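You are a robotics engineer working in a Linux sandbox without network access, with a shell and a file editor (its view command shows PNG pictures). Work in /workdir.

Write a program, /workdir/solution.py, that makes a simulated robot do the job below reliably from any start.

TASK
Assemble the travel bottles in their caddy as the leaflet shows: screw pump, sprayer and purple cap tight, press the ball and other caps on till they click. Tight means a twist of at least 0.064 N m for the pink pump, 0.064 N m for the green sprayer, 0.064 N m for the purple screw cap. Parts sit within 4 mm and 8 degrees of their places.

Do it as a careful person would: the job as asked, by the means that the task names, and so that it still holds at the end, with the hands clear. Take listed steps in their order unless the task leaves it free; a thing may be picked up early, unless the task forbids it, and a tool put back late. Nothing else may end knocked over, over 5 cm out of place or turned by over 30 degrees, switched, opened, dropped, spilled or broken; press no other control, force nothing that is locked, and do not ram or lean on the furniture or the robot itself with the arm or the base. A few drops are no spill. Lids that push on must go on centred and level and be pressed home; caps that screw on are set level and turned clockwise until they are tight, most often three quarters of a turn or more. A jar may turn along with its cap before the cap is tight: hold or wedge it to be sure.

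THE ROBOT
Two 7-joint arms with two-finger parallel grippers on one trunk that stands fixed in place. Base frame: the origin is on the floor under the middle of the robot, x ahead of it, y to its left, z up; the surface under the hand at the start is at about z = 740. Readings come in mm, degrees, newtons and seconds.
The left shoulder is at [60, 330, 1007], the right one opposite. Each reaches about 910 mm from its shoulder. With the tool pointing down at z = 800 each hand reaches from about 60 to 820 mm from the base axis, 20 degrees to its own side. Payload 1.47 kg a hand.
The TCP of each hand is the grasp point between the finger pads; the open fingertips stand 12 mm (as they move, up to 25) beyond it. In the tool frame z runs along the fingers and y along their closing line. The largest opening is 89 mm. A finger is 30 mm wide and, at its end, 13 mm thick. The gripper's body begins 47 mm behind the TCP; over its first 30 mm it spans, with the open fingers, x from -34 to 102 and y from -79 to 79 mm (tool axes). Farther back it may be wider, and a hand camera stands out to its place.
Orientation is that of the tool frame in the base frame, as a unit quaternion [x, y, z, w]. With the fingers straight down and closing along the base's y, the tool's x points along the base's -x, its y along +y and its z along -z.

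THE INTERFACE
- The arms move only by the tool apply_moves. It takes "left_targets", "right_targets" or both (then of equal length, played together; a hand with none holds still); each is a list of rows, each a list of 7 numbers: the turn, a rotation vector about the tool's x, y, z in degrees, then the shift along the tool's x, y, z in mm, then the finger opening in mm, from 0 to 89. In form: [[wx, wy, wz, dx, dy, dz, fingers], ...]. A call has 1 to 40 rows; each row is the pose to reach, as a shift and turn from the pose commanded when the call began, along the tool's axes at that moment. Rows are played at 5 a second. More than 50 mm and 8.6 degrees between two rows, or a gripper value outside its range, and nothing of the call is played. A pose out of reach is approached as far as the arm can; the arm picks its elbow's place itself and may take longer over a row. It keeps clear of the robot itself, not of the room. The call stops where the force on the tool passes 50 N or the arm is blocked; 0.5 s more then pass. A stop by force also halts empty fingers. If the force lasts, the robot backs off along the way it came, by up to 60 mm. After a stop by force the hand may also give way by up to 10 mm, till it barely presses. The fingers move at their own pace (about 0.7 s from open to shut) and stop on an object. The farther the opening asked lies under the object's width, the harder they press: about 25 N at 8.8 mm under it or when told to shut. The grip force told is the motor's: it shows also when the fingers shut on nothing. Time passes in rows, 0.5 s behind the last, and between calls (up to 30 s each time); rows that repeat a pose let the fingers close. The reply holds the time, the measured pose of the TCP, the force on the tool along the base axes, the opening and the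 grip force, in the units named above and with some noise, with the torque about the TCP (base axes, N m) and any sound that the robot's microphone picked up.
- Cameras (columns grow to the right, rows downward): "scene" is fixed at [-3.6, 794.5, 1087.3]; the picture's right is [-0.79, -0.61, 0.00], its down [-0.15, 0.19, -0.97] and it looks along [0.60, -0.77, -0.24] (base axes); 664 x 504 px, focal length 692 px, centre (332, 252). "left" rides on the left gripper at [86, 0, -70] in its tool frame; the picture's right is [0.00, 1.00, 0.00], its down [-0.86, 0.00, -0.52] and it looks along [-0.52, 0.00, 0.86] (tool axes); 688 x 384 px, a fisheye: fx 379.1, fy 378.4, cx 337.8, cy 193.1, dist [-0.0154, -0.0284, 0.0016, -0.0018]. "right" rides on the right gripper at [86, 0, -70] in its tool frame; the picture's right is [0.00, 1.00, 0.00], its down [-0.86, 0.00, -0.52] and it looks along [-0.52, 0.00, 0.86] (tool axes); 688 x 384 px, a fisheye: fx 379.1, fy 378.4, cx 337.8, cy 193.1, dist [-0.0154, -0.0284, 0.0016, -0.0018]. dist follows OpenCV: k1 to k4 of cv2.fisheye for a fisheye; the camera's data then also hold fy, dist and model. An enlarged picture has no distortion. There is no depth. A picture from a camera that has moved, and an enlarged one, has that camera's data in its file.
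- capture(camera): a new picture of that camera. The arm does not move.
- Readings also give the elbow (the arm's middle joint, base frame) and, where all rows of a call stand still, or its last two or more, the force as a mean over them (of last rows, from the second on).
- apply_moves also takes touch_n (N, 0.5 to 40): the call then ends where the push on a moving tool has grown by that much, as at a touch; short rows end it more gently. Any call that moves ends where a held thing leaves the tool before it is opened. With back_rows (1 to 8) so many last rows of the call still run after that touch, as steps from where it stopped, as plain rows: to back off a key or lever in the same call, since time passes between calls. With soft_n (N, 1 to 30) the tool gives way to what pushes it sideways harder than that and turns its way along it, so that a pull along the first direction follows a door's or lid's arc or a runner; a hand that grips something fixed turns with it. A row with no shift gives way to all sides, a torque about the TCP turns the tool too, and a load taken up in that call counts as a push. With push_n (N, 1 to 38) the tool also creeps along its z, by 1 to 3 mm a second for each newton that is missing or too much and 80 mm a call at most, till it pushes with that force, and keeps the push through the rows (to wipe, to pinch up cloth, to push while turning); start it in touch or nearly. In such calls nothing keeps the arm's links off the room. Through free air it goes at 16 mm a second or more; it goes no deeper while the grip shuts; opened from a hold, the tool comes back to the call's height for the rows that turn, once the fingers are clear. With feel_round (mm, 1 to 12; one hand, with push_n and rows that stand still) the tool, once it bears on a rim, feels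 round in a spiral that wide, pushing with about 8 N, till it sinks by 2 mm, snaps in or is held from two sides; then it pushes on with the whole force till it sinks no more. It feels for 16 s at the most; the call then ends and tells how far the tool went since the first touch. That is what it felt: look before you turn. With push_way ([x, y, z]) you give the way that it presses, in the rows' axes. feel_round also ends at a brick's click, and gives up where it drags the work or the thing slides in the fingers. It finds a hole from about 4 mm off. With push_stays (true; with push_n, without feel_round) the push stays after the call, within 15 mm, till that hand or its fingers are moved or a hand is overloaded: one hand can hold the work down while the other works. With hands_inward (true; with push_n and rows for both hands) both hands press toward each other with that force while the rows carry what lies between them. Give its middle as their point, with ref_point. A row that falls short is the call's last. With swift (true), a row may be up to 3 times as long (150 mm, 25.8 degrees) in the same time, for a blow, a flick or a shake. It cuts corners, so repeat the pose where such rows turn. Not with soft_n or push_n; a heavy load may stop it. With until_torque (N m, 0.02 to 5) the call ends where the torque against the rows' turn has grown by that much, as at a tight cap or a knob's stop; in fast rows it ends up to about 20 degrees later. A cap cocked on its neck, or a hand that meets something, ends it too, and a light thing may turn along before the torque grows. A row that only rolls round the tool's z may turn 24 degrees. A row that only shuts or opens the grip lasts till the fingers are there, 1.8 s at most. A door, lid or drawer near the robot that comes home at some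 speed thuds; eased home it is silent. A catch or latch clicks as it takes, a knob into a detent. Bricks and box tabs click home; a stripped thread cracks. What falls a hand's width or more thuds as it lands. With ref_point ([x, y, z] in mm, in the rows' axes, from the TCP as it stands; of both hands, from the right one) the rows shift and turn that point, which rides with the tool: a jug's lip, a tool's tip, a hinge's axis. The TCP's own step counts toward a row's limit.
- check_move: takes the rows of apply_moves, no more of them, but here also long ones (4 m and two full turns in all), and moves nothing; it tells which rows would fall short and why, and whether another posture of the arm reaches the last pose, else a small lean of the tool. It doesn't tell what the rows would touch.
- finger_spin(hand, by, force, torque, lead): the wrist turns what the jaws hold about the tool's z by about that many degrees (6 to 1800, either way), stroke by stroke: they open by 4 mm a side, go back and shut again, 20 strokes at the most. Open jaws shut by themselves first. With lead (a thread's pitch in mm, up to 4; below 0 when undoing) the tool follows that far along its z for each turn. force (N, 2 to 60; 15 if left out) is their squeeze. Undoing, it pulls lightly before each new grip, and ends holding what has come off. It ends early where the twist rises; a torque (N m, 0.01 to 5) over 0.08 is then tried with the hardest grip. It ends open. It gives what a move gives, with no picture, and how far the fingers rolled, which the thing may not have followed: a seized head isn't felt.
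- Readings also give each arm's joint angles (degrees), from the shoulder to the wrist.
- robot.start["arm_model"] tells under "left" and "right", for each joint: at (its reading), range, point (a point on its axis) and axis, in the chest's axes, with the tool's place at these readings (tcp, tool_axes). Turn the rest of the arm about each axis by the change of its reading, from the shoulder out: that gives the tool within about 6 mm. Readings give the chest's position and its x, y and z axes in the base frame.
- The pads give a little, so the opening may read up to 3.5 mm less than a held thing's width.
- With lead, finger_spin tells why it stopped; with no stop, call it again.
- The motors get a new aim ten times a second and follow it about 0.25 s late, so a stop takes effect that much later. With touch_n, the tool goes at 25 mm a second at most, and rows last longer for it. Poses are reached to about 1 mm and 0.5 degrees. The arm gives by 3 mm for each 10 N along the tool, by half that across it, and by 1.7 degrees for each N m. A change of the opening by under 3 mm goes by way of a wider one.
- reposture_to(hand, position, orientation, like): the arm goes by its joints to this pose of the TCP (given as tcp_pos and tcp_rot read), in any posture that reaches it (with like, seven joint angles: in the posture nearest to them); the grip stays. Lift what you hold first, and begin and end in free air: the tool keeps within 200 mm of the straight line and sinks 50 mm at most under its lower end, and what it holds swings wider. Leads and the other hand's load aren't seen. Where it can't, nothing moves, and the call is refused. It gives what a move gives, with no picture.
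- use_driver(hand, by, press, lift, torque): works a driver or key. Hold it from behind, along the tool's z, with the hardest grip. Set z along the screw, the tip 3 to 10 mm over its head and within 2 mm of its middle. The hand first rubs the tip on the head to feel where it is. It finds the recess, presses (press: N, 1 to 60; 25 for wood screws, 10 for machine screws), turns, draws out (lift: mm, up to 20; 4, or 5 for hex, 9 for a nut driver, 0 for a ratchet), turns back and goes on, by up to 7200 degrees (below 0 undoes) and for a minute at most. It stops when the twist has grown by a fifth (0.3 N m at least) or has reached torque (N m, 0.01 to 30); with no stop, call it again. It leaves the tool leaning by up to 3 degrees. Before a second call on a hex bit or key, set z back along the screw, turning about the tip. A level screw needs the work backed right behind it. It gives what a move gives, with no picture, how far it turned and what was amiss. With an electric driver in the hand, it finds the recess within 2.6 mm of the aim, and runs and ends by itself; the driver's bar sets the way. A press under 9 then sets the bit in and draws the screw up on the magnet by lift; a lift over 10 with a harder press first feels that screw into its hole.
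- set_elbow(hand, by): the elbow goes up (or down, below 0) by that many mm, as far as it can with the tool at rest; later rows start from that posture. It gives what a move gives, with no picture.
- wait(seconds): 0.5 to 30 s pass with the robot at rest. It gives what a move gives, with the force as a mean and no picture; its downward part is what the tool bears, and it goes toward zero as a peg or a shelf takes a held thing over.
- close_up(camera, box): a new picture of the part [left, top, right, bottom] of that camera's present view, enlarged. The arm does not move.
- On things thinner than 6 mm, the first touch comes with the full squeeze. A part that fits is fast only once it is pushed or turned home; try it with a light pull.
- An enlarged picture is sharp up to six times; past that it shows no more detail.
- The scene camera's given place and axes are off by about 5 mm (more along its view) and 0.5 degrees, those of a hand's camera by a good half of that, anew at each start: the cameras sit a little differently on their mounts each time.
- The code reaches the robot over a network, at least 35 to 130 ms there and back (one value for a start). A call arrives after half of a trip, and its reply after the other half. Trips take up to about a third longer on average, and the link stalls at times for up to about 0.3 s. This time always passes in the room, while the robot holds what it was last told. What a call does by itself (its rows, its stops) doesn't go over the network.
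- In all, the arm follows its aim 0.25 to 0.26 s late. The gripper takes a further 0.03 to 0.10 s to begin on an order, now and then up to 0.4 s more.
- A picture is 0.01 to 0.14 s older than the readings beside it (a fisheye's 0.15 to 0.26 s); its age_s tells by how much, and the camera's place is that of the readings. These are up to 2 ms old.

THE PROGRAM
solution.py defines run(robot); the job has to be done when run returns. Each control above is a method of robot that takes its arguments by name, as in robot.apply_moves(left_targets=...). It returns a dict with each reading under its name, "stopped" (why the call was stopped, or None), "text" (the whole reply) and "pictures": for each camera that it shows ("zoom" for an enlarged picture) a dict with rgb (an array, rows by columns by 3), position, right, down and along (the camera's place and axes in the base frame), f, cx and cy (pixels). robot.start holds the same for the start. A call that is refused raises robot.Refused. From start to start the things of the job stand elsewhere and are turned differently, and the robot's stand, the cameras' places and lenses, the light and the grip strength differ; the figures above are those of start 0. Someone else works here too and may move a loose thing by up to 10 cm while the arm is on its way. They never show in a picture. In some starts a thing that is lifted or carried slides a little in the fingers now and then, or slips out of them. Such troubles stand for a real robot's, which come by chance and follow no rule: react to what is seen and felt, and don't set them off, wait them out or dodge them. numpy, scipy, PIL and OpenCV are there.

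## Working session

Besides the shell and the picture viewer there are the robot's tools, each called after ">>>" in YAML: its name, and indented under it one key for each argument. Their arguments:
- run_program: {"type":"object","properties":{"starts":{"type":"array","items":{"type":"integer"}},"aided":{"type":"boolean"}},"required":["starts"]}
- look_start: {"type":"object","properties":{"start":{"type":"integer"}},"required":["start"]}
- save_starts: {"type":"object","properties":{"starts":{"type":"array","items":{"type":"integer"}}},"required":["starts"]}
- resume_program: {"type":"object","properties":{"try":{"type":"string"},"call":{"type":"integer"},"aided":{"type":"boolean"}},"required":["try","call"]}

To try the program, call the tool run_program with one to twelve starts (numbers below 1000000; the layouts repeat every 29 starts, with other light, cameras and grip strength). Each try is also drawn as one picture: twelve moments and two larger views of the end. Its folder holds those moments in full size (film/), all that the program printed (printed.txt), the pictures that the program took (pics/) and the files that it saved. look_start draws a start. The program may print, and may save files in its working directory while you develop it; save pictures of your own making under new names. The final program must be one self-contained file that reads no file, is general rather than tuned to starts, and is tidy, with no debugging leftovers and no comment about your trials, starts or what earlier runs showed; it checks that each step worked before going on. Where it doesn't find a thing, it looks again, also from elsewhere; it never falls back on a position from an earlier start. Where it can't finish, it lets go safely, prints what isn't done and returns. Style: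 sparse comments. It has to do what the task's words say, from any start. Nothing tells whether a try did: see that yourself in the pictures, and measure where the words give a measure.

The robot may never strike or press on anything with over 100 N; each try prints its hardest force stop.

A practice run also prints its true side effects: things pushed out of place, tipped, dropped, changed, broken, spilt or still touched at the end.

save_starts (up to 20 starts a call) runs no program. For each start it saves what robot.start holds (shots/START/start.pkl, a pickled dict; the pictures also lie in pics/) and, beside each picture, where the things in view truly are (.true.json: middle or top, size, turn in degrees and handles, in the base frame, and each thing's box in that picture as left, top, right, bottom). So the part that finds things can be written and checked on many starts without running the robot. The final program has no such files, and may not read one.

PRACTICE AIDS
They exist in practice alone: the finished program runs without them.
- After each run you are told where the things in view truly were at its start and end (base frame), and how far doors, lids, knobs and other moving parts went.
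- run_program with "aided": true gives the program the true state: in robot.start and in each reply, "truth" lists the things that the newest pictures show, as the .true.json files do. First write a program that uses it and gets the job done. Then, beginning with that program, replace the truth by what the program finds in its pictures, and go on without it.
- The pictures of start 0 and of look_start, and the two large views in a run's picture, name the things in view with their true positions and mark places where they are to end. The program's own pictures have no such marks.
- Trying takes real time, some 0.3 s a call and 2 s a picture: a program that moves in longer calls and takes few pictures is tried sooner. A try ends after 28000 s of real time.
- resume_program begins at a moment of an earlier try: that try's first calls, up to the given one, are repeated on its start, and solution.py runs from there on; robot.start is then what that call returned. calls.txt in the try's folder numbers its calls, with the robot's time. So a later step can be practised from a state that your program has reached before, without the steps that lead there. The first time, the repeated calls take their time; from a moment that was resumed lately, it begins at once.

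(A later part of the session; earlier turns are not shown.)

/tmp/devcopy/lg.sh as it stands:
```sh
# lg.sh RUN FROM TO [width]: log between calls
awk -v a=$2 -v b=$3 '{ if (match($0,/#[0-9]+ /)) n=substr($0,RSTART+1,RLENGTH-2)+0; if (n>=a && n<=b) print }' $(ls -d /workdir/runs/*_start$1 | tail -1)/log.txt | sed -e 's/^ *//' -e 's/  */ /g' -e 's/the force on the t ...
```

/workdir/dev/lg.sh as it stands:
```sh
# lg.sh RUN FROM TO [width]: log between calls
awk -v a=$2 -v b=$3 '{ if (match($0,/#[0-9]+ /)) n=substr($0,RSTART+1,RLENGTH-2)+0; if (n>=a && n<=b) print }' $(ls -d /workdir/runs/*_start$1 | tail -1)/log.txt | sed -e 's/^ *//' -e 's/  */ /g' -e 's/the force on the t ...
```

>>> run_program:
  starts: [116,120,129,150,173,160]
  aided: true

```text
start 116: the program ran to its end; ended at 1097 s after 798 calls; force stops 0; side effects: none; picture: runs/023_start116/film.png
truly, at the start (base frame, mm): white bottle caddy middle [445.0, 234.0, 762.0], turned -1.0 degrees; pink travel bottle middle [592.0, 357.0, 786.0], turned -120.0 degrees; green travel bottle middle [703.0, 154.0, 759.0], turned 91.0 degrees; purple travel bottle middle [410.0, 18.0, 786.0], turned -157.0 degrees; pink pump middle [406.0, 147.0, 762.0], turned 6.0 degrees; pink bottle cap middle [410.0, 82.0, 762.0], turned 64.0 degrees; green sprayer middle [533.0, -2.0, 760.0], turned -67.0 degrees; green bottle cap middle [556.0, 135.0, 761.0], turned -71.0 degrees; white roller ball middle [604.0, 52.0, 769.0], turned -94.0 degrees; purple screw cap middle [617.0, 186.0, 763.0], turned -42.0 degrees; blue felt board middle [524.0, 142.0, 744.0], turned -94.0 degrees; wooden pump rack middle [599.0, -23.0, 780.0], turned -94.0 degrees; lilac t-shirt middle [648.0, 598.0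, 788.0]; white washing basket middle [625.0, 590.0, 785.0], turned 180.0 degrees
truly, at the end (base frame, mm): white bottle caddy middle [475.0, 229.0, 762.0], turned -2.0 degrees; pink travel bottle middle [415.0, 231.0, 790.0], turned -142.0 degrees; green travel bottle middle [475.0, 229.0, 790.0], turned 127.0 degrees; purple travel bottle middle [534.0, 227.0, 790.0], turned -135.0 degrees; pink pump middle [415.0, 231.0, 810.0], turned 59.0 degrees; pink bottle cap middle [415.0, 231.0, 847.0], turned 72.0 degrees; green sprayer middle [475.0, 229.0, 809.0], turned 63.0 degrees; green bottle cap middle [475.0, 229.0, 846.0], turned -66.0 degrees; white roller ball middle [534.0, 226.0, 832.0], turned -55.0 degrees; purple screw cap middle [534.0, 226.0, 832.0], turned -62.0 degrees; white washing basket middle [625.0, 590.0, 785.0], turned 180.0 degrees; lilac t-shirt middle [648.0, 598.0, 788.0]; folded lilac t-shirt middle [569.0, -384.0, 769.0], turned -89.0 degrees
TROUBLE 43 the caddy is not where it was
Setback: the caddy is not where it was.
All parts are in place and fast.
finished 9 calls 798 sim 1096.8 cpu 157

start 120: the program ran to its end; ended at 950 s after 736 calls; force stops 0; side effects: none; picture: runs/023_start120/film.png
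truly, at the start (base frame, mm): white bottle caddy middle [508.0, 2.0, 762.0], turned -85.0 degrees; pink travel bottle middle [562.0, 248.0, 786.0], turned 48.0 degrees; green travel bottle middle [647.0, 289.0, 786.0], turned -43.0 degrees; purple travel bottle middle [695.0, 196.0, 778.0], turned 27.0 degrees; pink pump middle [388.0, 119.0, 761.0], turned -175.0 degrees; pink bottle cap middle [637.0, 135.0, 762.0], turned 126.0 degrees; green sprayer middle [425.0, 38.0, 761.0], turned -129.0 degrees; green bottle cap middle [381.0, -94.0, 761.0], turned -118.0 degrees; white roller ball middle [597.0, -17.0, 769.0], turned -92.0 degrees; purple screw cap middle [418.0, -32.0, 763.0], turned 164.0 degrees; wooden pump rack middle [595.0, -92.0, 780.0], turned -92.0 degrees; blue felt board middle [515.0, 71.0, 744.0], turned -92.0 degrees; folded lilac t-shirt middle [569.0, -434.0, 769.0], turned -89.0 degrees; folded lilac t-shirt middle [586.0, -429.0, 749.0], turned -91.0 degrees
truly, at the end (base frame, mm): white bottle caddy middle [514.0, 0.0, 762.0], turned -86.0 degrees; pink travel bottle middle [509.0, 59.0, 790.0], turned 19.0 degrees; green travel bottle middle [514.0, -1.0, 790.0], turned -82.0 degrees; purple travel bottle middle [518.0, -60.0, 790.0], turned 22.0 degrees; pink pump middle [509.0, 59.0, 810.0], turned -54.0 degrees; pink bottle cap middle [509.0, 59.0, 847.0], turned 129.0 degrees; green sprayer middle [514.0, -1.0, 809.0], turned 28.0 degrees; green bottle cap middle [514.0, -1.0, 846.0], turned -85.0 degrees; purple screw cap middle [518.0, -60.0, 832.0], turned 179.0 degrees; folded lilac t-shirt middle [569.0, -434.0, 769.0], turned -89.0 degrees; white washing basket middle [625.0, 540.0, 785.0], turned 180.0 degrees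; lilac t-shirt middle [648.0, 548.0, 788.0]; folded lilac t-shirt middle [586.0, -429.0, 749.0], turned -91.0 degrees
TROUBLE 501 the purple screw cap met something on its way down
Setback: the purple screw cap met something on its way down.
TROUBLE 606 the green cap is not where it was
Setback: the green cap is not where it was.
All parts are in place and fast.
finished 9 calls 736 sim 949.5 cpu 136

start 129: the program ran to its end; ended at 1126 s after 815 calls; force stops 0; side effects: none; picture: runs/023_start129/film.png
truly, at the start (base frame, mm): white bottle caddy middle [368.0, 38.0, 762.0], turned -89.0 degrees; pink travel bottle middle [274.0, -121.0, 786.0], turned 165.0 degrees; green travel bottle middle [445.0, 284.0, 786.0], turned 72.0 degrees; purple travel bottle middle [298.0, 133.0, 786.0], turned -142.0 degrees; pink pump middle [438.0, 27.0, 762.0], turned 3.0 degrees; pink bottle cap middle [333.0, -154.0, 762.0], turned 141.0 degrees; green sprayer middle [348.0, -230.0, 766.0], turned 15.0 degrees; green bottle cap middle [486.0, 23.0, 761.0], turned 138.0 degrees; white roller ball middle [467.0, -73.0, 769.0], turned -95.0 degrees; purple screw cap middle [280.0, 44.0, 763.0], turned 175.0 degrees; wooden pump rack middle [460.0, -148.0, 780.0], turned -95.0 degrees; blue felt board middle [390.0, 20.0, 744.0], turned -95.0 degrees; travel bottle leaflet middle [722.0, 86.0, 873.0], turned -104.0 degrees; lilac t-shirt middle [497.0, 498.0, 788.0]; white washing basket middle [475.0, 490.0, 785.0], turned -180.0 degrees; folded lilac t-shirt middle [419.0, -484.0, 769.0], turned -89.0 degrees
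truly, at the end (base frame, mm): white bottle caddy middle [377.0, 37.0, 762.0], turned -91.0 degrees; pink travel bottle middle [378.0, 97.0, 790.0], turned -170.0 degrees; green travel bottle middle [377.0, 38.0, 790.0], turned 27.0 degrees; purple travel bottle middle [376.0, -23.0, 790.0], turned -173.0 degrees; pink pump middle [378.0, 97.0, 810.0], turned 31.0 degrees; pink bottle cap middle [378.0, 97.0, 847.0], turned 161.0 degrees; green sprayer middle [377.0, 38.0, 809.0], turned 145.0 degrees; green bottle cap middle [377.0, 38.0, 846.0], turned 151.0 degrees; white roller ball middle [376.0, -23.0, 832.0], turned -103.0 degrees; purple screw cap middle [376.0, -23.0, 832.0], turned 173.0 degrees; folded lilac t-shirt middle [419.0, -484.0, 769.0], turned -89.0 degrees; lilac t-shirt middle [497.0, 498.0, 788.0]; folded lilac t-shirt middle [436.0, -479.0, 749.0], turned -91.0 degrees; white washing basket middle [475.0, 490.0, 785.0], turned -180.0 degrees
TROUBLE 173 something is in the way to the pink pump
Setback: something is in the way to the pink pump.
All parts are in place and fast.
finished 9 calls 815 sim 1126.2 cpu 167

start 150: the program ran to its end; ended at 1011 s after 769 calls; force stops 0; side effects: none; picture: runs/023_start150/film.png
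truly, at the start (base frame, mm): white bottle caddy middle [466.0, -82.0, 762.0], turned -92.0 degrees; pink travel bottle middle [599.0, 13.0, 786.0], turned -96.0 degrees; green travel bottle middle [412.0, 165.0, 786.0], turned 141.0 degrees; purple travel bottle middle [376.0, -158.0, 786.0], turned 163.0 degrees; pink pump middle [537.0, -257.0, 761.0], turned -176.0 degrees; pink bottle cap middle [310.0, -52.0, 754.0], turned 91.0 degrees; green sprayer middle [402.0, -69.0, 761.0], turned 131.0 degrees; green bottle cap middle [617.0, -61.0, 761.0], turned 11.0 degrees; white roller ball middle [578.0, -172.0, 769.0], turned -92.0 degrees; purple screw cap middle [405.0, -381.0, 752.0], turned 177.0 degrees; wooden pump rack middle [576.0, -247.0, 780.0], turned -92.0 degrees; folded lilac t-shirt middle [519.0, -584.0, 769.0], turned -89.0 degrees; folded lilac t-shirt middle [536.0, -579.0, 749.0], turned -91.0 degrees; blue felt board middle [496.0, -84.0, 744.0], turned -92.0 degrees; lilac t-shirt middle [597.0, 398.0, 788.0]; white washing basket middle [575.0, 390.0, 785.0], turned -180.0 degrees
truly, at the end (base frame, mm): white bottle caddy middle [473.0, -78.0, 762.0], turned -92.0 degrees; pink travel bottle middle [475.0, -18.0, 790.0], turned -109.0 degrees; green travel bottle middle [473.0, -79.0, 790.0], turned 116.0 degrees; purple travel bottle middle [470.0, -138.0, 790.0], turned 162.0 degrees; pink pump middle [475.0, -18.0, 810.0], turned -90.0 degrees; pink bottle cap middle [475.0, -18.0, 847.0], turned 78.0 degrees; green sprayer middle [473.0, -79.0, 809.0], turned -78.0 degrees; green bottle cap middle [473.0, -79.0, 846.0], turned 33.0 degrees; white roller ball middle [470.0, -138.0, 832.0], turned -118.0 degrees; purple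 screw cap middle [470.0, -138.0, 832.0], turned 58.0 degrees; folded lilac t-shirt middle [519.0, -584.0, 769.0], turned -89.0 degrees; folded lilac t-shirt middle [536.0, -579.0, 749.0], turned -91.0 degrees
TROUBLE 319 the left arm was stopped on its way
Setback: the left arm was stopped on its way.
All parts are in place and fast.
finished 9 calls 769 sim 1011.2 cpu 168

start 173: the program ran to its end; ended at 955 s after 728 calls; force stops 0; side effects: none; picture: runs/023_start173/film.png
truly, at the start (base frame, mm): white bottle caddy middle [489.0, 80.0, 762.0], turned -51.0 degrees; pink travel bottle middle [543.0, 219.0, 786.0], turned -161.0 degrees; green travel bottle middle [579.0, 368.0, 778.0], turned -120.0 degrees; purple travel bottle middle [559.0, 283.0, 786.0], turned -162.0 degrees; pink pump middle [710.0, 148.0, 761.0], turned -47.0 degrees; pink bottle cap middle [530.0, -57.0, 762.0], turned -90.0 degrees; green sprayer middle [654.0, 103.0, 761.0], turned 75.0 degrees; green bottle cap middle [681.0, -253.0, 753.0], turned 174.0 degrees; white roller ball middle [670.0, -25.0, 769.0], turned -90.0 degrees; purple screw cap middle [424.0, -39.0, 752.0], turned 87.0 degrees; blue felt board middle [585.0, 60.0, 744.0], turned -90.0 degrees; wooden pump rack middle [670.0, -101.0, 780.0], turned -90.0 degrees
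truly, at the end (base frame, mm): white bottle caddy middle [502.0, 75.0, 762.0], turned -52.0 degrees; pink travel bottle middle [465.0, 123.0, 790.0], turned -138.0 degrees; green travel bottle middle [502.0, 76.0, 790.0], turned 141.0 degrees; purple travel bottle middle [538.0, 28.0, 790.0], turned 169.0 degrees; pink pump middle [465.0, 123.0, 810.0], turned -84.0 degrees; pink bottle cap middle [465.0, 123.0, 847.0], turned -73.0 degrees; green sprayer middle [502.0, 76.0, 809.0], turned -126.0 degrees; green bottle cap middle [502.0, 76.0, 846.0], turned -37.0 degrees; white roller ball middle [538.0, 28.0, 832.0], turned -111.0 degrees; purple screw cap middle [538.0, 28.0, 832.0], turned -31.0 degrees
truly, parts that move: pink gift box right side turns from 90 (shut) to 0 (open) degrees: -0 at the start, -0 to -0 on the way, -0 at the end
TROUBLE 530 the purple screw cap met something on its way down
Setback: the purple screw cap met something on its way down.
All parts are in place and fast.
finished 9 calls 728 sim 954.6 cpu 113

start 160: the program ran to its end; ended at 1063 s after 786 calls; force stops 0; side effects: none; picture: runs/023_start160/film.png
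truly, at the start (base frame, mm): white bottle caddy middle [569.0, 141.0, 762.0], turned 75.0 degrees; pink travel bottle middle [356.0, -64.0, 786.0], turned 162.0 degrees; green travel bottle middle [349.0, 97.0, 786.0], turned -97.0 degrees; purple travel bottle middle [482.0, 159.0, 786.0], turned 112.0 degrees; pink pump middle [309.0, -280.0, 765.0], turned -121.0 degrees; pink bottle cap middle [620.0, -296.0, 752.0], turned -90.0 degrees; green sprayer middle [516.0, -413.0, 758.0], turned 119.0 degrees; green bottle cap middle [479.0, -281.0, 761.0], turned 172.0 degrees; white roller ball middle [541.0, -166.0, 769.0], turned -93.0 degrees; purple screw cap middle [502.0, -19.0, 763.0], turned 48.0 degrees; wooden pump rack middle [538.0, -241.0, 780.0], turned -93.0 degrees; folded lilac t-shirt middle [469.0, -584.0, 769.0], turned -89.0 degrees; blue felt board middle [460.0, -77.0, 744.0], turned -93.0 degrees; folded lilac t-shirt middle [486.0, -579.0, 749.0], turned -91.0 degrees
truly, at the end (base frame, mm): white bottle caddy middle [577.0, 126.0, 762.0], turned 75.0 degrees; pink travel bottle middle [562.0, 68.0, 790.0], turned 150.0 degrees; green travel bottle middle [577.0, 126.0, 790.0], turned -131.0 degrees; purple travel bottle middle [592.0, 184.0, 790.0], turned 63.0 degrees; pink pump middle [562.0, 68.0, 810.0], turned 24.0 degrees; pink bottle cap middle [562.0, 68.0, 847.0], turned -46.0 degrees; green sprayer middle [577.0, 126.0, 809.0], turned 123.0 degrees; green bottle cap middle [577.0, 126.0, 846.0], turned -153.0 degrees; white roller ball middle [592.0, 184.0, 832.0], turned -57.0 degrees; purple screw cap middle [592.0, 184.0, 832.0], turned 46.0 degrees; folded lilac t-shirt middle [469.0, -584.0, 769.0], turned -89.0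 degrees; folded lilac t-shirt middle [486.0, -579.0, 749.0], turned -91.0 degrees; lilac t-shirt middle [548.0, 398.0, 788.0]; white washing basket middle [525.0, 390.0, 785.0], turned 180.0 degrees
All parts are in place and fast.
finished 9 calls 786 sim 1062.7 cpu 150
```

```bash
cd /workdir/dev; mkdir -p bak/v23; cp p*.py bak/v23/; bash lg.sh 116 30 46 230; echo ------; bash lg.sh 120 470 545 230
```

```text
#31 l 13 t36 [ 300.4 600.6 1058.6] F [-0.4 0. -0.4] Tz 0.03 w 89.1 g 0.1 j [ 9 -34 -43 123 -23 84 22] 
fit rack [10, 30, 15, 20, 25] like 0.60 moved [ 0.5 -0.4 0. ] p[599.9 -23.1 747.4] tilt 0.0 az -94 ERR[ 0.9 -0.1 -0.6] truetilt 0
> find_caddy (v3,v5,v8,v10)
> check_caddy (v18,v23,v3,v28)
fit caddy [18, 23, 3, 28, 20, 25] like 0.58 moved [-0.5 0.5 0. ] p[445.7 234. 747.4] tilt 0.0 az -1 ERR[ 0.7 -0. -0.6] truetilt 0
= find_caddy None cpu 2.3
> find_parts (v3,v5,v8,v10) (pink bottle,green bottle,purple bottle,pink pump)
= find_parts None cpu 12.7
found leaflet p[740. 154.1 739.4] tilt 0.0 az -2
found basket p[624.9 589.5 739.4] tilt 0.0 az 0
found shirt p[ 564.2 -381. 739.4] tilt 0.0 az -1
found rack p[599.9 -23.1 747.4] tilt 0.0 az -94 ERR[ 0.9 -0.1 -0.6] truetilt 0
found caddy p[445.7 234. 747.4] tilt 0.0 az -1 ERR[ 0.7 -0. -0.6] truetilt 0
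found pink bottle p[592.7 357.8 747.5] tilt 0.0 az 2 ERR[ 0.7 0.8 -0.5] truetilt 0
found green bottle p[665.9 157.4 756.3] tilt 87.2 az -4 ERR[ 0.7 0.7 -0.9] truetilt 87
found purple bottle p[410.5 18.7 747.5] tilt 0.0 az -1 ERR[ 0.5 0.7 -0.5] truetilt 0
found pink pump p[406.7 141.7 760.6] tilt 93.5 az -85 ERR[ 0.2 0.2 -1. ] truetilt 94
found green sprayer p[539. 0.6 759.8] tilt 90.6 az 23 ERR[ 0. 0. -0.1] truetilt 91
found roller ball p[604.6 52.2 758.4] tilt 0.0 az 0 ERR[ 0.6 0.2 -0.1] truetilt 0
found purple screw cap p[617.8 186.6 747.7] tilt 0.0 az -1 ERR[0.8 0.6 0.2] truetilt 0
found green cap p[556.4 135.6 747.7] tilt 0.0 az -0 ERR[ 0.4 0.6 -0.3] truetilt 0
found pink cap p[410.8 82.8 747.6] tilt 0.0 az -1 ERR[ 0.8 0.8 -0.4] truetilt 0
= find_all None cpu 15.6
= first_survey None cpu 19.9
> steady_caddy
> drag (caddy,caddy,caddy,caddy)
> route left [445.7 234. 859.1] yaw-1/lean0
#33 l 11 t54 [444.6 232.3 858. ] F [0.9 0.6 0.4] Tz -0.01 w 51.9 g 0.0 j [ 40 -4 -26 141 -3 43 15] 
> check_caddy (v35)
fit caddy [35] like 0.53 moved [-1.4 -1.2 0. ] p[444.3 232.8 747.4] tilt 0.0 az -1 ERR[-0.7 -1.2 -0.6] truetilt 0
> close_on left caddy [444.3 232.8 789.1] yaw-1/lean0
#36 l 2 {'touch_n': 4.0} t59 [445.4 234.9 790.4] F [-1. -0.7 0.8] Tz 0.03 w 51.9 g 0.0 j [ 39 6 -25 144 5 31 9] 
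#37 l 2 t60 [444.6 232.5 789.6] F [-0.6 0. -0.5] Tz -0.01 w 51.9 g 0.1 j [ 39 6 -24 144 5 30 9] 
#38 l 1 t62 [444.7 232.7 789.8] F [-0.4 0.3 0. ] Tz 0.0 w 42.4 g 21.0 j [ 39 6 -24 144 5 30 9] 
#39 l 6 {'touch_n': 8.0} t63 [448.1 233. 789.9] F [-0.7 0.4 0. ] Tz 0.03 w 42.4 g 20.7 j [ 39 7 -24 143 6 31 9] ["stopped in row 4 (left hand): the force on the tool changed by as much as was asked; the commanded pose now lies on 
#40 l 1 t64 [447.6 232. 790.3] F [-0.1 0.9 0. ] Tz -0.02 w 51.8 g 0.0 j [ 39 7 -24 143 6 31 9] 
#41 l 3 t66 [447. 232.1 861.4] F [ 0.4 1.1 -0.1] Tz 0.01 w 51.8 g 0.0 j [ 39 -5 -25 141 -3 44 15] 
> check_caddy (v43)
fit caddy [43] like 0.25 moved [-0.2 1.7 0. ] p[461.6 231.7 747.4] tilt 0.0 az -1 ERR[12.6 -1.3 -0.6] truetilt 0
!! TROUBLE the caddy is not where it was
> withdraw
#44 l 1 t68 [447.2 231.9 861.2] F [ 0.1 -0.5 0.1] Tz 0.01 w 62.0 g 0.1 j [ 39 -5 -24 141 -3 43 16] 
#45 l 3 t70 [448.1 229.8 930.3] F [-0.3 0.5 0.6] Tz -0.01 w 62.0 g 0.0 j [ 38 -12 -22 135 -6 56 18] 
#46 r 1 t71 [ 301.2 -597.6 1059.7] F [-0.4 0.3 -0.3] Tz -0.04 w 88.7 g 0.1 j [ 22 -43 -49 122 -31 89 31] 
> survey -50.00
> route left [ 300. 600. 1060.] yaw48/lean0
------
#472 l 6 t619 [441.1 -9.4 892.5] F [ 0.5 0.3 -0.1] Tz 0.01 w 34.6 g 0.1 j [-95 -23 126 111 37 65 -10] 
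= examine (v470,v474) cpu 0.6
> check_loose (v470,v474) purple screw cap
fit purple screw cap [470, 474] like 0.58 moved [ 0.1 -0.7 1. ] p[417.2 -32.5 748. ] tilt 0.6 az -4 ERR[-0.8 -0.6 0.5] truetilt 0
fit purple screw cap [470, 474] like 0.58 moved [-0.2 0.1 0.6] p[417. -32.5 747.4] tilt 0.0 az -3 ERR[-1. -0.5 -0.1] truetilt 0
> plan purple screw cap
= plan (1.07,42,(left,left)) cpu 4.2
> take purple screw cap (1.07,42,(left,left))
> route left [417. -32.5 839.5] yaw-45/lean0
#478 l 6 t627 [417. -33. 838.7] F [-0.6 -0.3 0.2] Tz 0.03 w 34.6 g 0.0 j [-85 -27 127 117 28 50 -20] 
> check_loose (v480) purple screw cap
fit purple screw cap [480] like 0.57 moved [ 0.2 0.1 -0. ] p[417.2 -32.3 747.4] tilt 0.0 az -4 ERR[-0.8 -0.3 -0.1] truetilt 0
#481 l 1 t629 [417.2 -31.7 812.1] F [-0.1 0.7 0.5] Tz -0.01 w 34.6 g 0.2 j [-88 -30 130 117 31 47 -21] 
> close_on left purple screw cap [417.2 -32.3 784.5] yaw-45/lean0
#482 l 1 {'touch_n': 4.0} t631 [418. -33.2 784.8] F [-0.2 -0.6 0.2] Tz -0.01 w 34.6 g 0.0 j [-90 -33 133 118 35 44 -24] 
#483 l 2 t632 [417.5 -32.2 784.9] F [-0.6 0. 0. ] Tz 0.03 w 34.6 g 0.1 j [-90 -33 133 118 35 44 -24] 
#484 l 1 t633 [417.5 -32.2 784.9] F [-0.8 -0.8 0.1] Tz 0.0 w 24.7 g 27.8 j [-90 -33 133 118 35 44 -24] 
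#485 l 1 t634 [416.8 -31.4 790.5] F [-0.3 0.3 0.5] Tz 0.02 w 24.7 g 27.5 j [-90 -32 132 118 34 44 -24] 
> way_out left [-0. -0. 55.]
= way_out (([417.1 -32. 809. ],yaw-46/lean0),([417.1 -32. 827.3],yaw-46/lean0),([417.1 -32. 845.6],yaw-46/lean0)) cpu 0.2
#486 l 3 {'touch_n': 2.5} t636 [416.2 -32.2 846. ] F [-0.3 0.6 0.2] Tz 0.03 w 24.7 g 28.3 j [-86 -25 127 117 26 50 -19] 
= take left cpu 0.4
> put_on left
> examine left purple screw cap 
> route left [551.8 27.4 945.5] yaw-41/lean15
#488 l 7 t639 [551.6 28.4 946.2] F [ 0.1 -0.4 0.4] Tz -0.01 w 24.7 g 27.3 j [-116 -34 128 86 40 81 -35] 
> route left [523.3 -41.3 975.8] yaw-63/lean15
#492 l 6 t643 [523.8 -39.1 976.5] F [-0.5 0.2 0.6] Tz 0.03 w 24.7 g 28.1 j [-95 -36 123 84 15 73 -33] 
= examine (v490,v494) cpu 0.9
> check_caddy (v490,v494) purple
fit caddy [490, 494] like 0.51 moved [-1.1 0.5 -0. ] p[509.2 -1.9 746.8] tilt 0.0 az -86 ERR[-0.8 -0.9 -1.2] truetilt 0
fit purple bottle [490, 494] like 0.62 moved [0.1 0. 0. ] p[513.8 -61.3 750.8] tilt 0.0 az 0 ERR[-1.2 -0.3 -1.2] truetilt 0
> check_load left
fit purple screw cap [496] like 0.34 moved [-0.1 0.1 0.1] p[530. -31.6 940.4] tilt 15.0 az -131 ERR[ 0.3 0.4 -0.6] truetilt 15
fit purple screw cap [496] like 0.33 moved [-0.2 -0.1 0.6] p[529.8 -31.6 941. ] tilt 15.2 az -129 ERR[ 0.3 0.2 -0.1] truetilt 15
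> bring left purple screw cap 35.00
> route left [514. -61.4 893.3] yaw-41/lean0
#499 l 6 t648 [513.9 -59.5 893.3] F [0.3 0.1 0.1] Tz -0.01 w 24.7 g 27.9 j [-101 -39 128 90 33 67 -20] 
= bring ([514. -61.4 858.3],yaw-41/lean0) cpu 0.1
> insert left [514. -61.4 858.3] yaw-41/lean0
#500 l 1 t650 [513.9 -62.2 893.4] F [ 0.3 0.4 -0.2] Tz 0.02 w 24.7 g 27.9 j [-101 -40 128 89 33 67 -20] 
#501 l 1 {'touch_n': 3.0} t652 [513.8 -62.8 872.5] F [-0.6 -0.2 -0.2] Tz -0.03 w 24.7 g 28.3 j [-101 -41 129 90 34 65 -20] ["stopped in row 1 (left hand): the force on the tool changed by as much as was asked; the commanded pose n
!! TROUBLE the purple screw cap met something on its way down
> withdraw
#502 l 3 t653 [513.3 -62.1 942.3] F [0.1 0.2 0.3] Tz -0.03 w 24.7 g 27.8 j [-100 -38 125 85 31 74 -18] 
#503 r 1 t654 [ 299.6 -600.8 1056.2] F [0.5 0.1 0.8] Tz -0.01 w 35.3 g 0.0 j [ 24 -45 -50 122 -33 90 32] 
> put_on left
> examine left purple screw cap 
> route left [551.1 28. 945.5] yaw-41/lean15
#505 l 3 t657 [549.2 26.9 944.1] F [ 0.2 -0.3 -0.8] Tz 0.0 w 24.7 g 27.3 j [-116 -34 129 86 40 81 -35] 
> route left [522.7 -40.8 975.8] yaw-63/lean15
#509 l 6 t660 [522.8 -39.6 975.2] F [-0.4 0. -0.7] Tz 0.01 w 24.7 g 28.0 j [-95 -36 123 84 15 73 -33] 
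= examine (v507,v511) cpu 1.0
> check_caddy (v507,v511) purple
fit caddy [507, 511] like 0.52 moved [-0.1 -0. -0. ] p[509.2 -1.9 746.8] tilt 0.0 az -86 ERR[-0.8 -0.9 -1.2] truetilt 0
fit purple bottle [507, 511] like 0.61 moved [ 0. -0. -0.] p[513.8 -61.3 750.8] tilt 0.0 az 0 ERR[-1.2 -0.3 -1.2] truetilt 0
= check_caddy None cpu 1.3
> check_load left
fit purple screw cap [513] like 0.33 moved [-0.1 0.1 0.1] p[528.6 -31.8 938.9] tilt 14.8 az -129 ERR[ 0.1 0.1 -1.2] truetilt 15
fit purple screw cap [513] like 0.33 moved [-0.2 -0.1 0.4] p[528.6 -31.8 939.2] tilt 15.1 az -127 ERR[ 0.1 -0.1 -0.8] truetilt 15
> bring left purple screw cap 35.00
> route left [514.1 -61.5 893.2] yaw-26/lean0
#516 l 5 t665 [515.8 -60.5 893.3] F [ 0.5 -0.3 -0.1] Tz 0.0 w 24.7 g 28.4 j [-99 -41 126 89 35 68 -6] 
= bring ([514.1 -61.5 858.2],yaw-26/lean0) cpu 0.1
> insert left [514.1 -61.5 858.2] yaw-26/lean0
#517 l 1 t666 [513.9 -62. 893.4] F [0.2 0.4 0.3] Tz -0.01 w 24.7 g 27.8 j [-99 -41 125 89 35 68 -6] 
#518 l 1 {'touch_n': 3.0} t668 [513.5 -59.7 867.1] F [ 0.3 0.6 -0.4] Tz 0.02 w 24.7 g 28.1 j [-99 -43 126 91 37 65 -7] 
#519 l 2 t669 [514.1 -62.7 867.7] F [0.1 0.5 0.2] Tz 0.0 w 24.7 g 27.6 j [-99 -43 126 90 37 65 -7] 
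#520 l 2 t670 [513.3 -61.8 867.6] F [ 0.1 -0.5 -0.6] Tz -0.02 w 24.7 g 28.2 j [-99 -43 126 91 37 65 -7] 
#521 l 2 t671 [513.4 -61.8 867.5] F [-0.1 -0.1 0.7] Tz 0.02 w 24.7 g 27.9 j [-99 -43 126 91 37 65 -7] 
#522 l 2 t672 [514.2 -61.3 867.6] F [ 0.1 -0.4 -0.1] Tz 0.01 w 24.7 g 27.5 j [-99 -43 126 91 37 65 -7] 
#523 l 18 {'push_n': 4.0} t676 [514.7 -61.4 859.1] F [0.3 0.2 3.5] Tz -0.01 w 24.7 g 27.8 j [-99 -44 127 91 38 64 -7] 
> release left purple screw cap
#524 l 1 t677 [514.2 -61.9 856.4] F [ 0.3 -0.1 -0.8] Tz 0.02 w 35.0 g 0.0 j [-99 -44 127 91 38 64 -8] 
#525 l 3 t678 [514.2 -61.8 907.2] F [0.2 0. 0.1] Tz -0.03 w 35.0 g 0.0 j [-98 -41 124 88 36 70 -6] 
= put_on None cpu 2.5
> fasten purple screw cap
> examine right purple screw cap 
> route left [ 300. 600. 1060.] yaw48/lean0
#527 l 15 t683 [ 300.4 597.7 1058.2] F [-0.2 0.4 1. ] Tz 0.03 w 35.0 g 0.1 j [-69 -24 17 125 7 79 -6] 
> route right [530.9 -90.3 941.4] yaw31/lean15
#529 r 16 t687 [529.3 -89.9 942.5] F [ 0.1 -0.7 -0.6] Tz 0.01 w 35.3 g 0.1 j [ 70 23 -57 103 36 73 -30] 
> route right [496.6 -32.4 941.4] yaw53/lean15
#533 r 6 t690 [496.6 -33.1 942.9] F [0.4 0.5 0. ] Tz 0.02 w 35.3 g 0.0 j [ 94 25 -62 105 8 63 -23] 
= examine (v531,v535) cpu 1.1
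> check_mounted (v531,v535) purple screw cap
> check_caddy (v531,v535) purple (purple screw cap)
fit caddy [531, 535] like 0.52 moved [ 0.6 -0.6 -0. ] p[509.8 -2.5 746.8] tilt 0.0 az -86 ERR[-0.2 -1.5 -1.2] truetilt 0
fit purple bottle [531, 535] like 0.53 moved [ 0. -0.5 -0. ] p[514.5 -62.4 750.8] tilt 0.0 az -0 ERR[-0.5 -1.4 -1.2] truetilt 0
= check_caddy None cpu 1.1
fit purple screw cap [531, 535] like 0.42 moved [-0. 0. 0.] p[514.4 -62.3 820.8] tilt 0.3 az -0 ERR[-0.6 -1.4 -1.7] truetilt 0
= check_mounted 70.05 cpu 1.2
> screw right purple screw cap
> free_turn right purple screw cap [514.5 -62.4 857.2] 35
= free_turn (142.98,225.00) cpu 0.0
> route right [514.5 -62.4 902.2] yaw143/lean0
#537 r 7 t694 [514.4 -61.4 902.7] F [-0.2 0.5 0.5] Tz 0.02 w 35.3 g 0.0 j [ 68 19 -41 109 14 57 -122] 
> close_on right purple screw cap [514.5 -62.4 857.2] yaw143/lean0
#538 r 1 {'touch_n': 4.0} t697 [514.2 -63.2 856.3] F [0. 0.4 0.3] Tz -0.01 w 35.3 g 0.0 j [ 67 23 -40 112 19 51 -125] 
#539 r 2 t698 [514.4 -63. 856.7] F [-0.6 0.1 0.6] Tz -0.04 w 35.3 g 0.0 j [ 67 23 -40 112 19 51 -125] 
#540 r 1 t699 [514.3 -62.8 856.7] F [ 0.5 -0.9 0.3] Tz 0.04 w 24.8 g 28.1 j [ 67 23 -40 112 19 51 -126] 
> stroke right 225.00 15.00
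#541 r 5 {'push_n': 13.0} t700 [516.3 -62. 856. ] F [-2.6 -1. 11.9] Tz 0.0 w 24.8 g 27.4 j [ 66 24 -40 112 19 51 -126] 
#542 r 15 {'push_n': 13.0, 'until_torque': 0.1} t704 [516.3 -62. 853.8] F [-2.7 0.8 12.7] Tz 0.01 w 24.8 g 27.2 j [ 89 42 -69 110 45 62 82] 
= stroke (224.78,False) cpu 0.0
#543 r 1 t705 [515.5 -62.7 854. ] F [ 0. 1.3 11.3] Tz 0.03 w 24.8 g 27.8 j [ 90 41 -70 110 45 61 82] 
#544 r 1 t706 [515.6 -62.8 853.2] F [-0.6 -0.6 0.8] Tz -0.02 w 35.1 g 0.1 j [ 90 41 -70 110 45 61 82] 
#545 r 3 t707 [512.2 -63.5 877.6] F [0.9 0.2 0. ] Tz -0.02 w 35.1 g 0.1 j [ 92 39 -72 110 42 64 84] 
```

```bash
cd /workdir/dev; bash lg.sh 116 39 39 600 | head -1; bash lg.sh 116 70 95 330 | grep -v found; echo -----; bash lg.sh 120 596 612 200 | grep -v found; echo ----; bash lg.sh 129 160 176 330; echo ---; bash lg.sh 150 310 322 400
```

```text
#39 l 6 {'touch_n': 8.0} t63 [448.1 233. 789.9] F [-0.7 0.4 0. ] Tz 0.03 w 42.4 g 20.7 j [ 39 7 -24 143 6 31 9] ["stopped in row 4 (left hand): the force on the tool changed by as much as was asked; the commanded pose now lies on the row's line, as far along as the tool got"]
#74 l 12 t105 [ 299.7 600.7 1061.7] F [-0.4 -0.5 -0.7] Tz 0.01 w 62.0 g 0.1 j [ 17 -39 -47 122 -28 87 27] 
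fit rack [53, 73, 58, 56, 71] like 0.51 moved [-0.4 -0.3 0. ] p[599.4 -23.4 747.4] tilt 0.0 az -94 ERR[ 0.4 -0.4 -0.6] truetilt 0
> find_caddy (v51,v53,v56,v58)
> check_caddy (v61,v66,v71,v56)
fit caddy [61, 66, 71, 56, 68, 73] like 0.59 moved [1.4 0.2 0. ] p[449.6 233.2 747.4] tilt 0.0 az -1 ERR[ 0.6 0.2 -0.6] truetilt 0
= find_caddy None cpu 2.7
> find_parts (v51,v53,v56,v58) (pink bottle,green bottle,purple bottle,pink pump)
= find_parts None cpu 18.9
= find_all None cpu 22.3
= survey None cpu 22.7
> steady_caddy
> drag (caddy,caddy,caddy,caddy)
> route left [449.6 233.2 859.1] yaw-1/lean0
#76 l 11 t130 [449.6 233.3 860.7] F [-0.9 -0.1 -0.4] Tz -0.03 w 51.7 g 0.1 j [ 51 -4 -38 140 -4 44 16] 
> check_caddy (v78)
fit caddy [78] like 0.53 moved [-1.4 -1. 0. ] p[448.1 232.2 747.4] tilt 0.0 az -1 ERR[-0.9 -0.8 -0.6] truetilt 0
> close_on left caddy [448.1 232.2 789.1] yaw-1/lean0
#79 l 2 {'touch_n': 4.0} t135 [447.1 231.2 787.8] F [-0.4 -0.2 -0.2] Tz 0.02 w 51.7 g 0.0 j [ 50 8 -35 143 9 31 6] 
#80 l 2 t136 [448.7 231.3 788.9] F [0.2 0.1 0.8] Tz 0.02 w 51.7 g 0.1 j [ 50 8 -35 143 9 31 6] 
#81 l 2 t137 [448.5 232.6 788.8] F [-0.4 -0.2 0.1] Tz -0.03 w 51.7 g 0.1 j [ 50 8 -35 143 9 31 6] 
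#82 l 1 t139 [448.5 232.7 788.9] F [ 0. -0.3 -0.3] Tz 0.02 w 42.6 g 21.0 j [ 50 8 -35 143 9 31 6] 
#83 l 6 {'touch_n': 8.0} t141 [460.9 229.5 788.9] F [ 0.4 -0.5 0.2] Tz 0.02 w 42.6 g 20.5 j [ 53 11 -38 140 12 32 4] 
#84 l 1 t142 [460.7 229.4 789.3] F [-0.7 0.2 0.6] Tz -0.03 w 52.0 g 0.1 j [ 53 11 -38 140 12 32 4] 
#85 l 3 t144 [460.9 228. 858.7] F [0.1 0.2 0.5] Tz 0.0 w 52.0 g 0.2 j [ 54 -2 -40 138 -2 43 14] 
> check_caddy (v87)
fit caddy [87] like 0.52 moved [-1.5 -0.3 0. ] p[460.1 228.9 747.4] tilt 0.0 az -1 ERR[-0.9 -0.1 -0.6] truetilt 0
= drag True cpu 1.1
= steady_caddy None cpu 1.1
> fetch (pink bottle,green bottle,purple bottle)
> plan green bottle
> plan pink bottle
= plan (0.00,18,(left,left)) cpu 0.4
> study pink bottle left
> examine left pink bottle 
> route left [591. 391.2 916.3] yaw25/lean15
#89 l 8 t149 [590.8 390.8 915.9] F [ 1.6 -0.4 0.5] Tz 0.0 w 52.0 g 0.0 j [ 30 24 -49 104 35 68 -7] 
> route left [594.5 324. 916.3] yaw3/lean15
#93 l 6 t152 [595.1 322.8 917.7] F [ 0.2 -0.9 -1. ] Tz -0.01 w 52.0 g 0.1 j [ 53 26 -54 105 6 61 2] 
= examine (v91,v95) cpu 0.5
> check_loose (v91,v95) pink bottle
fit pink bottle [91, 95] like 0.65 moved [-0.7 -1.1 -0.1] p[591.9 356.5 747.4] tilt 0.1 az 2 ERR[-0. -0.4 -0.6] truetilt 0
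fit pink bottle [91, 95] like 0.65 moved [ 0. 0. -0.] p[592. 356.6 747.4] tilt 0.0 az 2 ERR[-0. -0.4 -0.6] truetilt 0
> plan pink bottle
= plan (0.00,18,(left,left)) cpu 0.4
> take pink bottle (0.00,18,(left,left))
> route left [592. 356.6 862.1] yaw3/lean0
-----
#598 r 7 t775 [362.7 -66.6 890.8] F [-0.2 -0.7 -0.5] Tz 0.01 w 34.7 g 0.0 j [ 65 -5 -17 136 -20 54 2] 
= examine (v596,v600) cpu 0.5
> check_loose (v596,v600) green cap
fit green cap [596, 600] like 0.67 moved [ 0.6 -1.1 0.3] p[381.7 -94.9 747.3] tilt 0.2 az 4 ERR[-0.3 -0.8 -0.7] truetilt 0
fit green cap [596, 600] like 0.67 moved [-0. -0. 0.3] p[381.7 -94.9 747.1] tilt 0.0 az 1 ERR[-0.3 -0.9 -0.9] truetilt 0
> plan green cap
= plan (1.09,36,(right,right)) cpu 2.9
> take green cap (1.09,36,(right,right))
> route right [381.7 -94.9 839.2] yaw36/lean0
#604 r 6 t781 [381.4 -96.3 839.3] F [ 0.5 -0.2 0.3] Tz -0.04 w 34.7 g 0.0 j [ 59 -2 -23 142 -2 39 1] 
> check_loose (v606) green cap
fit green cap [606] like 0.00 moved [0. 0. 0.] p[381.7 -94.9 747.1] tilt 0.0 az 1 ERR[-45.3 41.1 -0.9] truetilt 0
!! TROUBLE the green cap is not where it was
> withdraw
#607 l 1 t784 [ 299.9 598.7 1058.5] F [-0.4 -0.3 0. ] Tz -0.01 w 44.8 g 0.1 j [-68 -24 16 125 7 79 -6] 
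#608 r 1 t785 [381.3 -95.9 839.8] F [-0.1 -0.5 0.4] Tz 0.0 w 44.8 g 0.0 j [ 59 -2 -23 142 -2 39 1] 
#609 r 3 t786 [380.4 -95.8 909. ] F [ 0. 0.7 -0.4] Tz 0.0 w 44.8 g 0.1 j [ 62 -11 -25 138 -6 52 5] 
> survey 50.00
> route right [ 300. -600. 1060.] yaw-48/lean0
#611 r 12 t790 [ 300.3 -599. 1057.8] F [-0.3 0.8 -0.2] Tz 0.0 w 44.8 g 0.0 j [ 16 -39 -47 123 -27 86 27] 
> survey_views 50.00
#612 l 16 t794 [ 603.4 291.2 1026.5] F [-0.7 0.1 -0.2] Tz 0.0 w 44.8 g 0.1 j [ -19 15 27 90 -7 77 -126] 
----
#163 r 6 t215 [404.4 18. 885.2] F [ 0. -0.5 -1.2] Tz 0.0 w 44.3 g 0.0 j [ 66 4 -17 129 -17 38 -4] 
= examine (v161,v165) cpu 0.5
> check_loose (v161,v165) pink pump
fit pink pump [161, 165] like 0.71 moved [-0.2 -1.5 -0.3] p[438.7 20.6 761. ] tilt 94.4 az -86 ERR[ 0.4 -0.9 -0.6] truetilt 94
> plan pink pump
= plan (7.45,345,(right,right)) cpu 0.6
> take pink pump (7.45,345,(right,right))
> route right [440.1 0.3 834.6] yaw94/lean49
#169 r 9 t220 [440.6 1.2 834.7] F [ 0.5 -0.5 0.3] Tz -0.02 w 34.9 g 0.0 j [ 41 15 -14 132 83 48 -134] 
> check_loose (v171) pink pump
fit pink pump [171] like 0.64 moved [ 0.6 -0. -0. ] p[439.4 20.6 761. ] tilt 94.4 az -86 ERR[ 1. -0.9 -0.6] truetilt 94
#172 r 1 t223 [439.9 -0.1 806.5] F [-0.3 0. -0.6] Tz 0.05 w 34.9 g 0.1 j [ 40 19 -14 131 87 48 -139] 
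> close_on right pink pump [440.7 0.3 779.6] yaw94/lean49
#173 r 1 {'touch_n': 4.0} t225 [441.3 0.7 784.1] F [-0.7 0.7 0.9] Tz -0.04 w 34.9 g 0.1 j [ 40 23 -13 130 90 48 -142] ["stopped in row 1 (right hand): the force on the tool changed by as much as was asked; the commanded pose now lies on the row's line, as far along as the tool got"]
!! TROUBLE something is in the way to the pink pump
> withdraw
#174 l 1 t226 [ 299. 601.4 1060.6] F [-0.4 -0.1 0. ] Tz 0.0 w 53.8 g 0.1 j [-60 -23 9 124 4 79 -4] 
#175 r 1 t227 [441.6 0.8 785.2] F [0.4 0.7 1.1] Tz 0.01 w 44.5 g 0.1 j [ 40 23 -13 130 90 48 -142] 
#176 r 3 t228 [440.8 0.4 854.1] F [-0.3 -0.6 0.4] Tz -0.01 w 44.5 g 0.0 j [ 40 12 -14 132 80 47 -131] 
> survey -50.00
> route right [ 300. -600. 1060.] yaw-48/lean0
---
#310 r 6 t418 [389.4 -35.5 886.1] F [-0.4 0.3 0.1] Tz 0.03 w 34.6 g 0.0 j [ 73 3 -25 128 -17 53 -1] 
= examine (v308,v312) cpu 0.6
> check_loose (v308,v312) green sprayer
fit green sprayer [308, 312] like 0.66 moved [ 4.1 -2. -0. ] p[410.6 -67.3 761. ] tilt 94.7 az 41 ERR[ 0.7 -0.6 -0.5] truetilt 94
= study None cpu 1.1
> plan green sprayer
> relay green sprayer True
> best_shelf green sprayer green sprayer True
= best_shelf (green sprayer,(left,left)) cpu 14.2
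> route right [ 300. -600. 1060.] yaw-48/lean0
#315 r 17 t442 [ 300. -599.7 1060.5] F [-0.1 -0.7 0.3] Tz -0.02 w 34.6 g 0.1 j [ 25 -45 -50 122 -33 91 33] 
> take green sprayer (3.56,747,(left,left))
> route left [404.2 -72.8 832.6] yaw-139/lean15
#319 l 23 t443 [ 302.2 595.7 1062.2] F [-0.5 0.9 -0.9] Tz -0.02 w 35.0 g 0.1 j [ 41 -61 -52 120 -45 102 0] ['the left forearm leant on something, up to 37 N', 'stops so far: 1', 'stopped in row 4 (left hand): the arm was blocked (forearm on something outside); the commanded pose is now the measured one']
!! TROUBLE the left arm was stopped on its way
> withdraw
#320 l 1 t444 [ 302.3 595.7 1061.7] F [-0.1 -0.1 0.3] Tz -0.02 w 44.6 g 0.0 j [ 41 -61 -52 120 -45 102 0] ['the left forearm leant on something, up to 22 N', 'stops so far: 1']
#321 r 1 t445 [ 299.8 -599.9 1060.2] F [0. 0.5 0.5] Tz 0.02 w 44.9 g 0.1 j [ 25 -45 -50 122 -33 91 32] ['the left forearm leant on something, up to 5 N', 'stops so far: 1']
> survey -50.00
> survey_views -50.00
#322 l 14 t446 [ 301.4 593.7 1062.9] F [-0.1 -0.6 0.1] Tz 0.01 w 44.6 g 0.0 j [ 43 -63 -51 121 -47 104 -11] ['the left forearm leant on something, up to 38 N', 'hardest press of base, trunk or arm so far: 32 N', 'stops so far: 2', 'stopped in row 3 (left hand): the arm was blocked (forearm on something outside); the commanded pose is now the measured one']
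```

```bash
cd /workdir/dev; bash lg.sh 150 322 350 420 | grep "^#" ; grep -l "leant" ../runs/*/log.txt; grep -n " l 1[0-9] " ../runs/023_start150/log.txt | grep -E "59[0-9]\.|60[0-9]\." | cut -c1-170; cat fk.py
```

```text
#322 l 14 t446 [ 301.4 593.7 1062.9] F [-0.1 -0.6 0.1] Tz 0.01 w 44.6 g 0.0 j [ 43 -63 -51 121 -47 104 -11] ['the left forearm leant on something, up to 38 N', 'hardest press of base, trunk or arm so far: 32 N', 'stops so far: 2', 'stopped in row 3 (left hand): the arm was blocked (forearm on something outside); the commanded pose is now the measured one']
#327 l 13 t452 [ 566.4 68.9 1071.4] F [-0.4 0.7 0.3] Tz 0.0 w 44.6 g 0.0 j [ 74 -2 -42 111 -23 46 44] ['the left forearm leant on something, up to 10 N', 'hardest press of base, trunk or arm so far: 32 N', 'stops so far: 2']
#332 l 6 t456 [ 324.4 217.8 1029.9] F [0.2 0. 0. ] Tz -0.02 w 44.6 g 0.0 j [ 63 -68 -18 159 -43 71 61] ['hardest press of base, trunk or arm so far: 32 N', 'stops so far: 2']
#337 l 5 t460 [ 327.2 138.1 1070.3] F [ 0.3 1.5 -0.4] Tz 0.0 w 44.6 g 0.1 j [ 61 -40 -13 137 -20 74 100] ['hardest press of base, trunk or arm so far: 32 N', 'stops so far: 2']
#342 l 4 t465 [ 485.2 136.6 1068.2] F [ 0.6 0. -0.4] Tz -0.03 w 44.6 g 0.1 j [ 62 -3 -36 103 -2 79 71] ['hardest press of base, trunk or arm so far: 32 N', 'stops so far: 2']
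#347 l 11 t471 [ 302.7 600.8 1059.3] F [0.6 0.7 0.4] Tz -0.01 w 44.6 g 0.1 j [ 35 -53 -53 120 -40 97 39] ['hardest press of base, trunk or arm so far: 32 N', 'stops so far: 2']
#349 r 15 t490 [447.2 -67.8 886.7] F [ 1.3 -0.3 -0.1] Tz 0.02 w 44.9 g 0.0 j [ 61 16 -34 112 19 69 -19] ['hardest press of base, trunk or arm so far: 32 N', 'stops so far: 2']
../runs/017_start59/log.txt
../runs/023_start150/log.txt
14:  #31 l 11  t38 [ 299.7  598.5 1061.3] F [-0.1 -0.7 -0.2] Tz 0.02 w 88.8 g 0.0 j [ 27 -46 -51 121 -34  92  34] 
236:    #164 l 19  t216 [ 300.7  599.4 1060.8] F [0.3 0.  0. ] Tz 0.01 w 43.4 g 0.1 j [ 32 -52 -52 121 -38  96  38] 
286:    #197 l 15  t275 [ 302.4  599.8 1059.9] F [ 0.5 -0.9  0.1] Tz 0.0 w 16.8 g 0.0 j [ 33 -52 -52 121 -39  96  38] 
467:  #322 l 14  t446 [ 301.4  593.7 1062.9] F [-0.1 -0.6  0.1] Tz 0.01 w 44.6 g 0.0 j [ 43 -63 -51 121 -47 104 -11] ['the left forearm leant on something, up to 38 N', '
474:  #347 l 11  t471 [ 302.7  600.8 1059.3] F [0.6 0.7 0.4] Tz -0.01 w 44.6 g 0.1 j [ 35 -53 -53 120 -40  97  39] ['hardest press of base, trunk or arm so far: 32 N', 's
import pickle,numpy as np
from scipy.spatial.transform import Rotation as Ro
def fk(model,q):
    P=np.array(model['point']+[model['tcp']],float); A=np.array(model['axis'],float); T=np.array(model['tool_axes'])
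    for i in range(7):
        R=Ro.from_rotvec(A[i]*(q[i]-model['at'][i]),degrees=True); P[i+1:]=P[i]+R.apply(P[i+1:]-P[i]); A[i+1:]=R.apply(A[i+1:]) if i<6 else A[i+1:]
    return P+[0,0,1007],A
if __name__=='__main__':
    np.set_printoptions(precision=1,suppress=True)
    m=pickle.load(open('/workdir/shots/1/start.pkl','rb'))['arm_model']['left']
    P,A=fk(m,[1,58,46,111,-40,-17,-21]); print(P); print(A*100)
    for b in ([454,-1,828],[456,60,828],[458,120,828]):
        d=np.array(b)-P[5]; print(np.linalg.norm(d),'along forearm',d@A[4],'along j6',d@A[5],'along j7',(np.array(b)-P[6])@A[6],np.linalg.norm(np.cross(np.array(b)-P[6],A[6])))
    P,A=fk(m,[1,58,46,111,-40,-17,-21]); 
```

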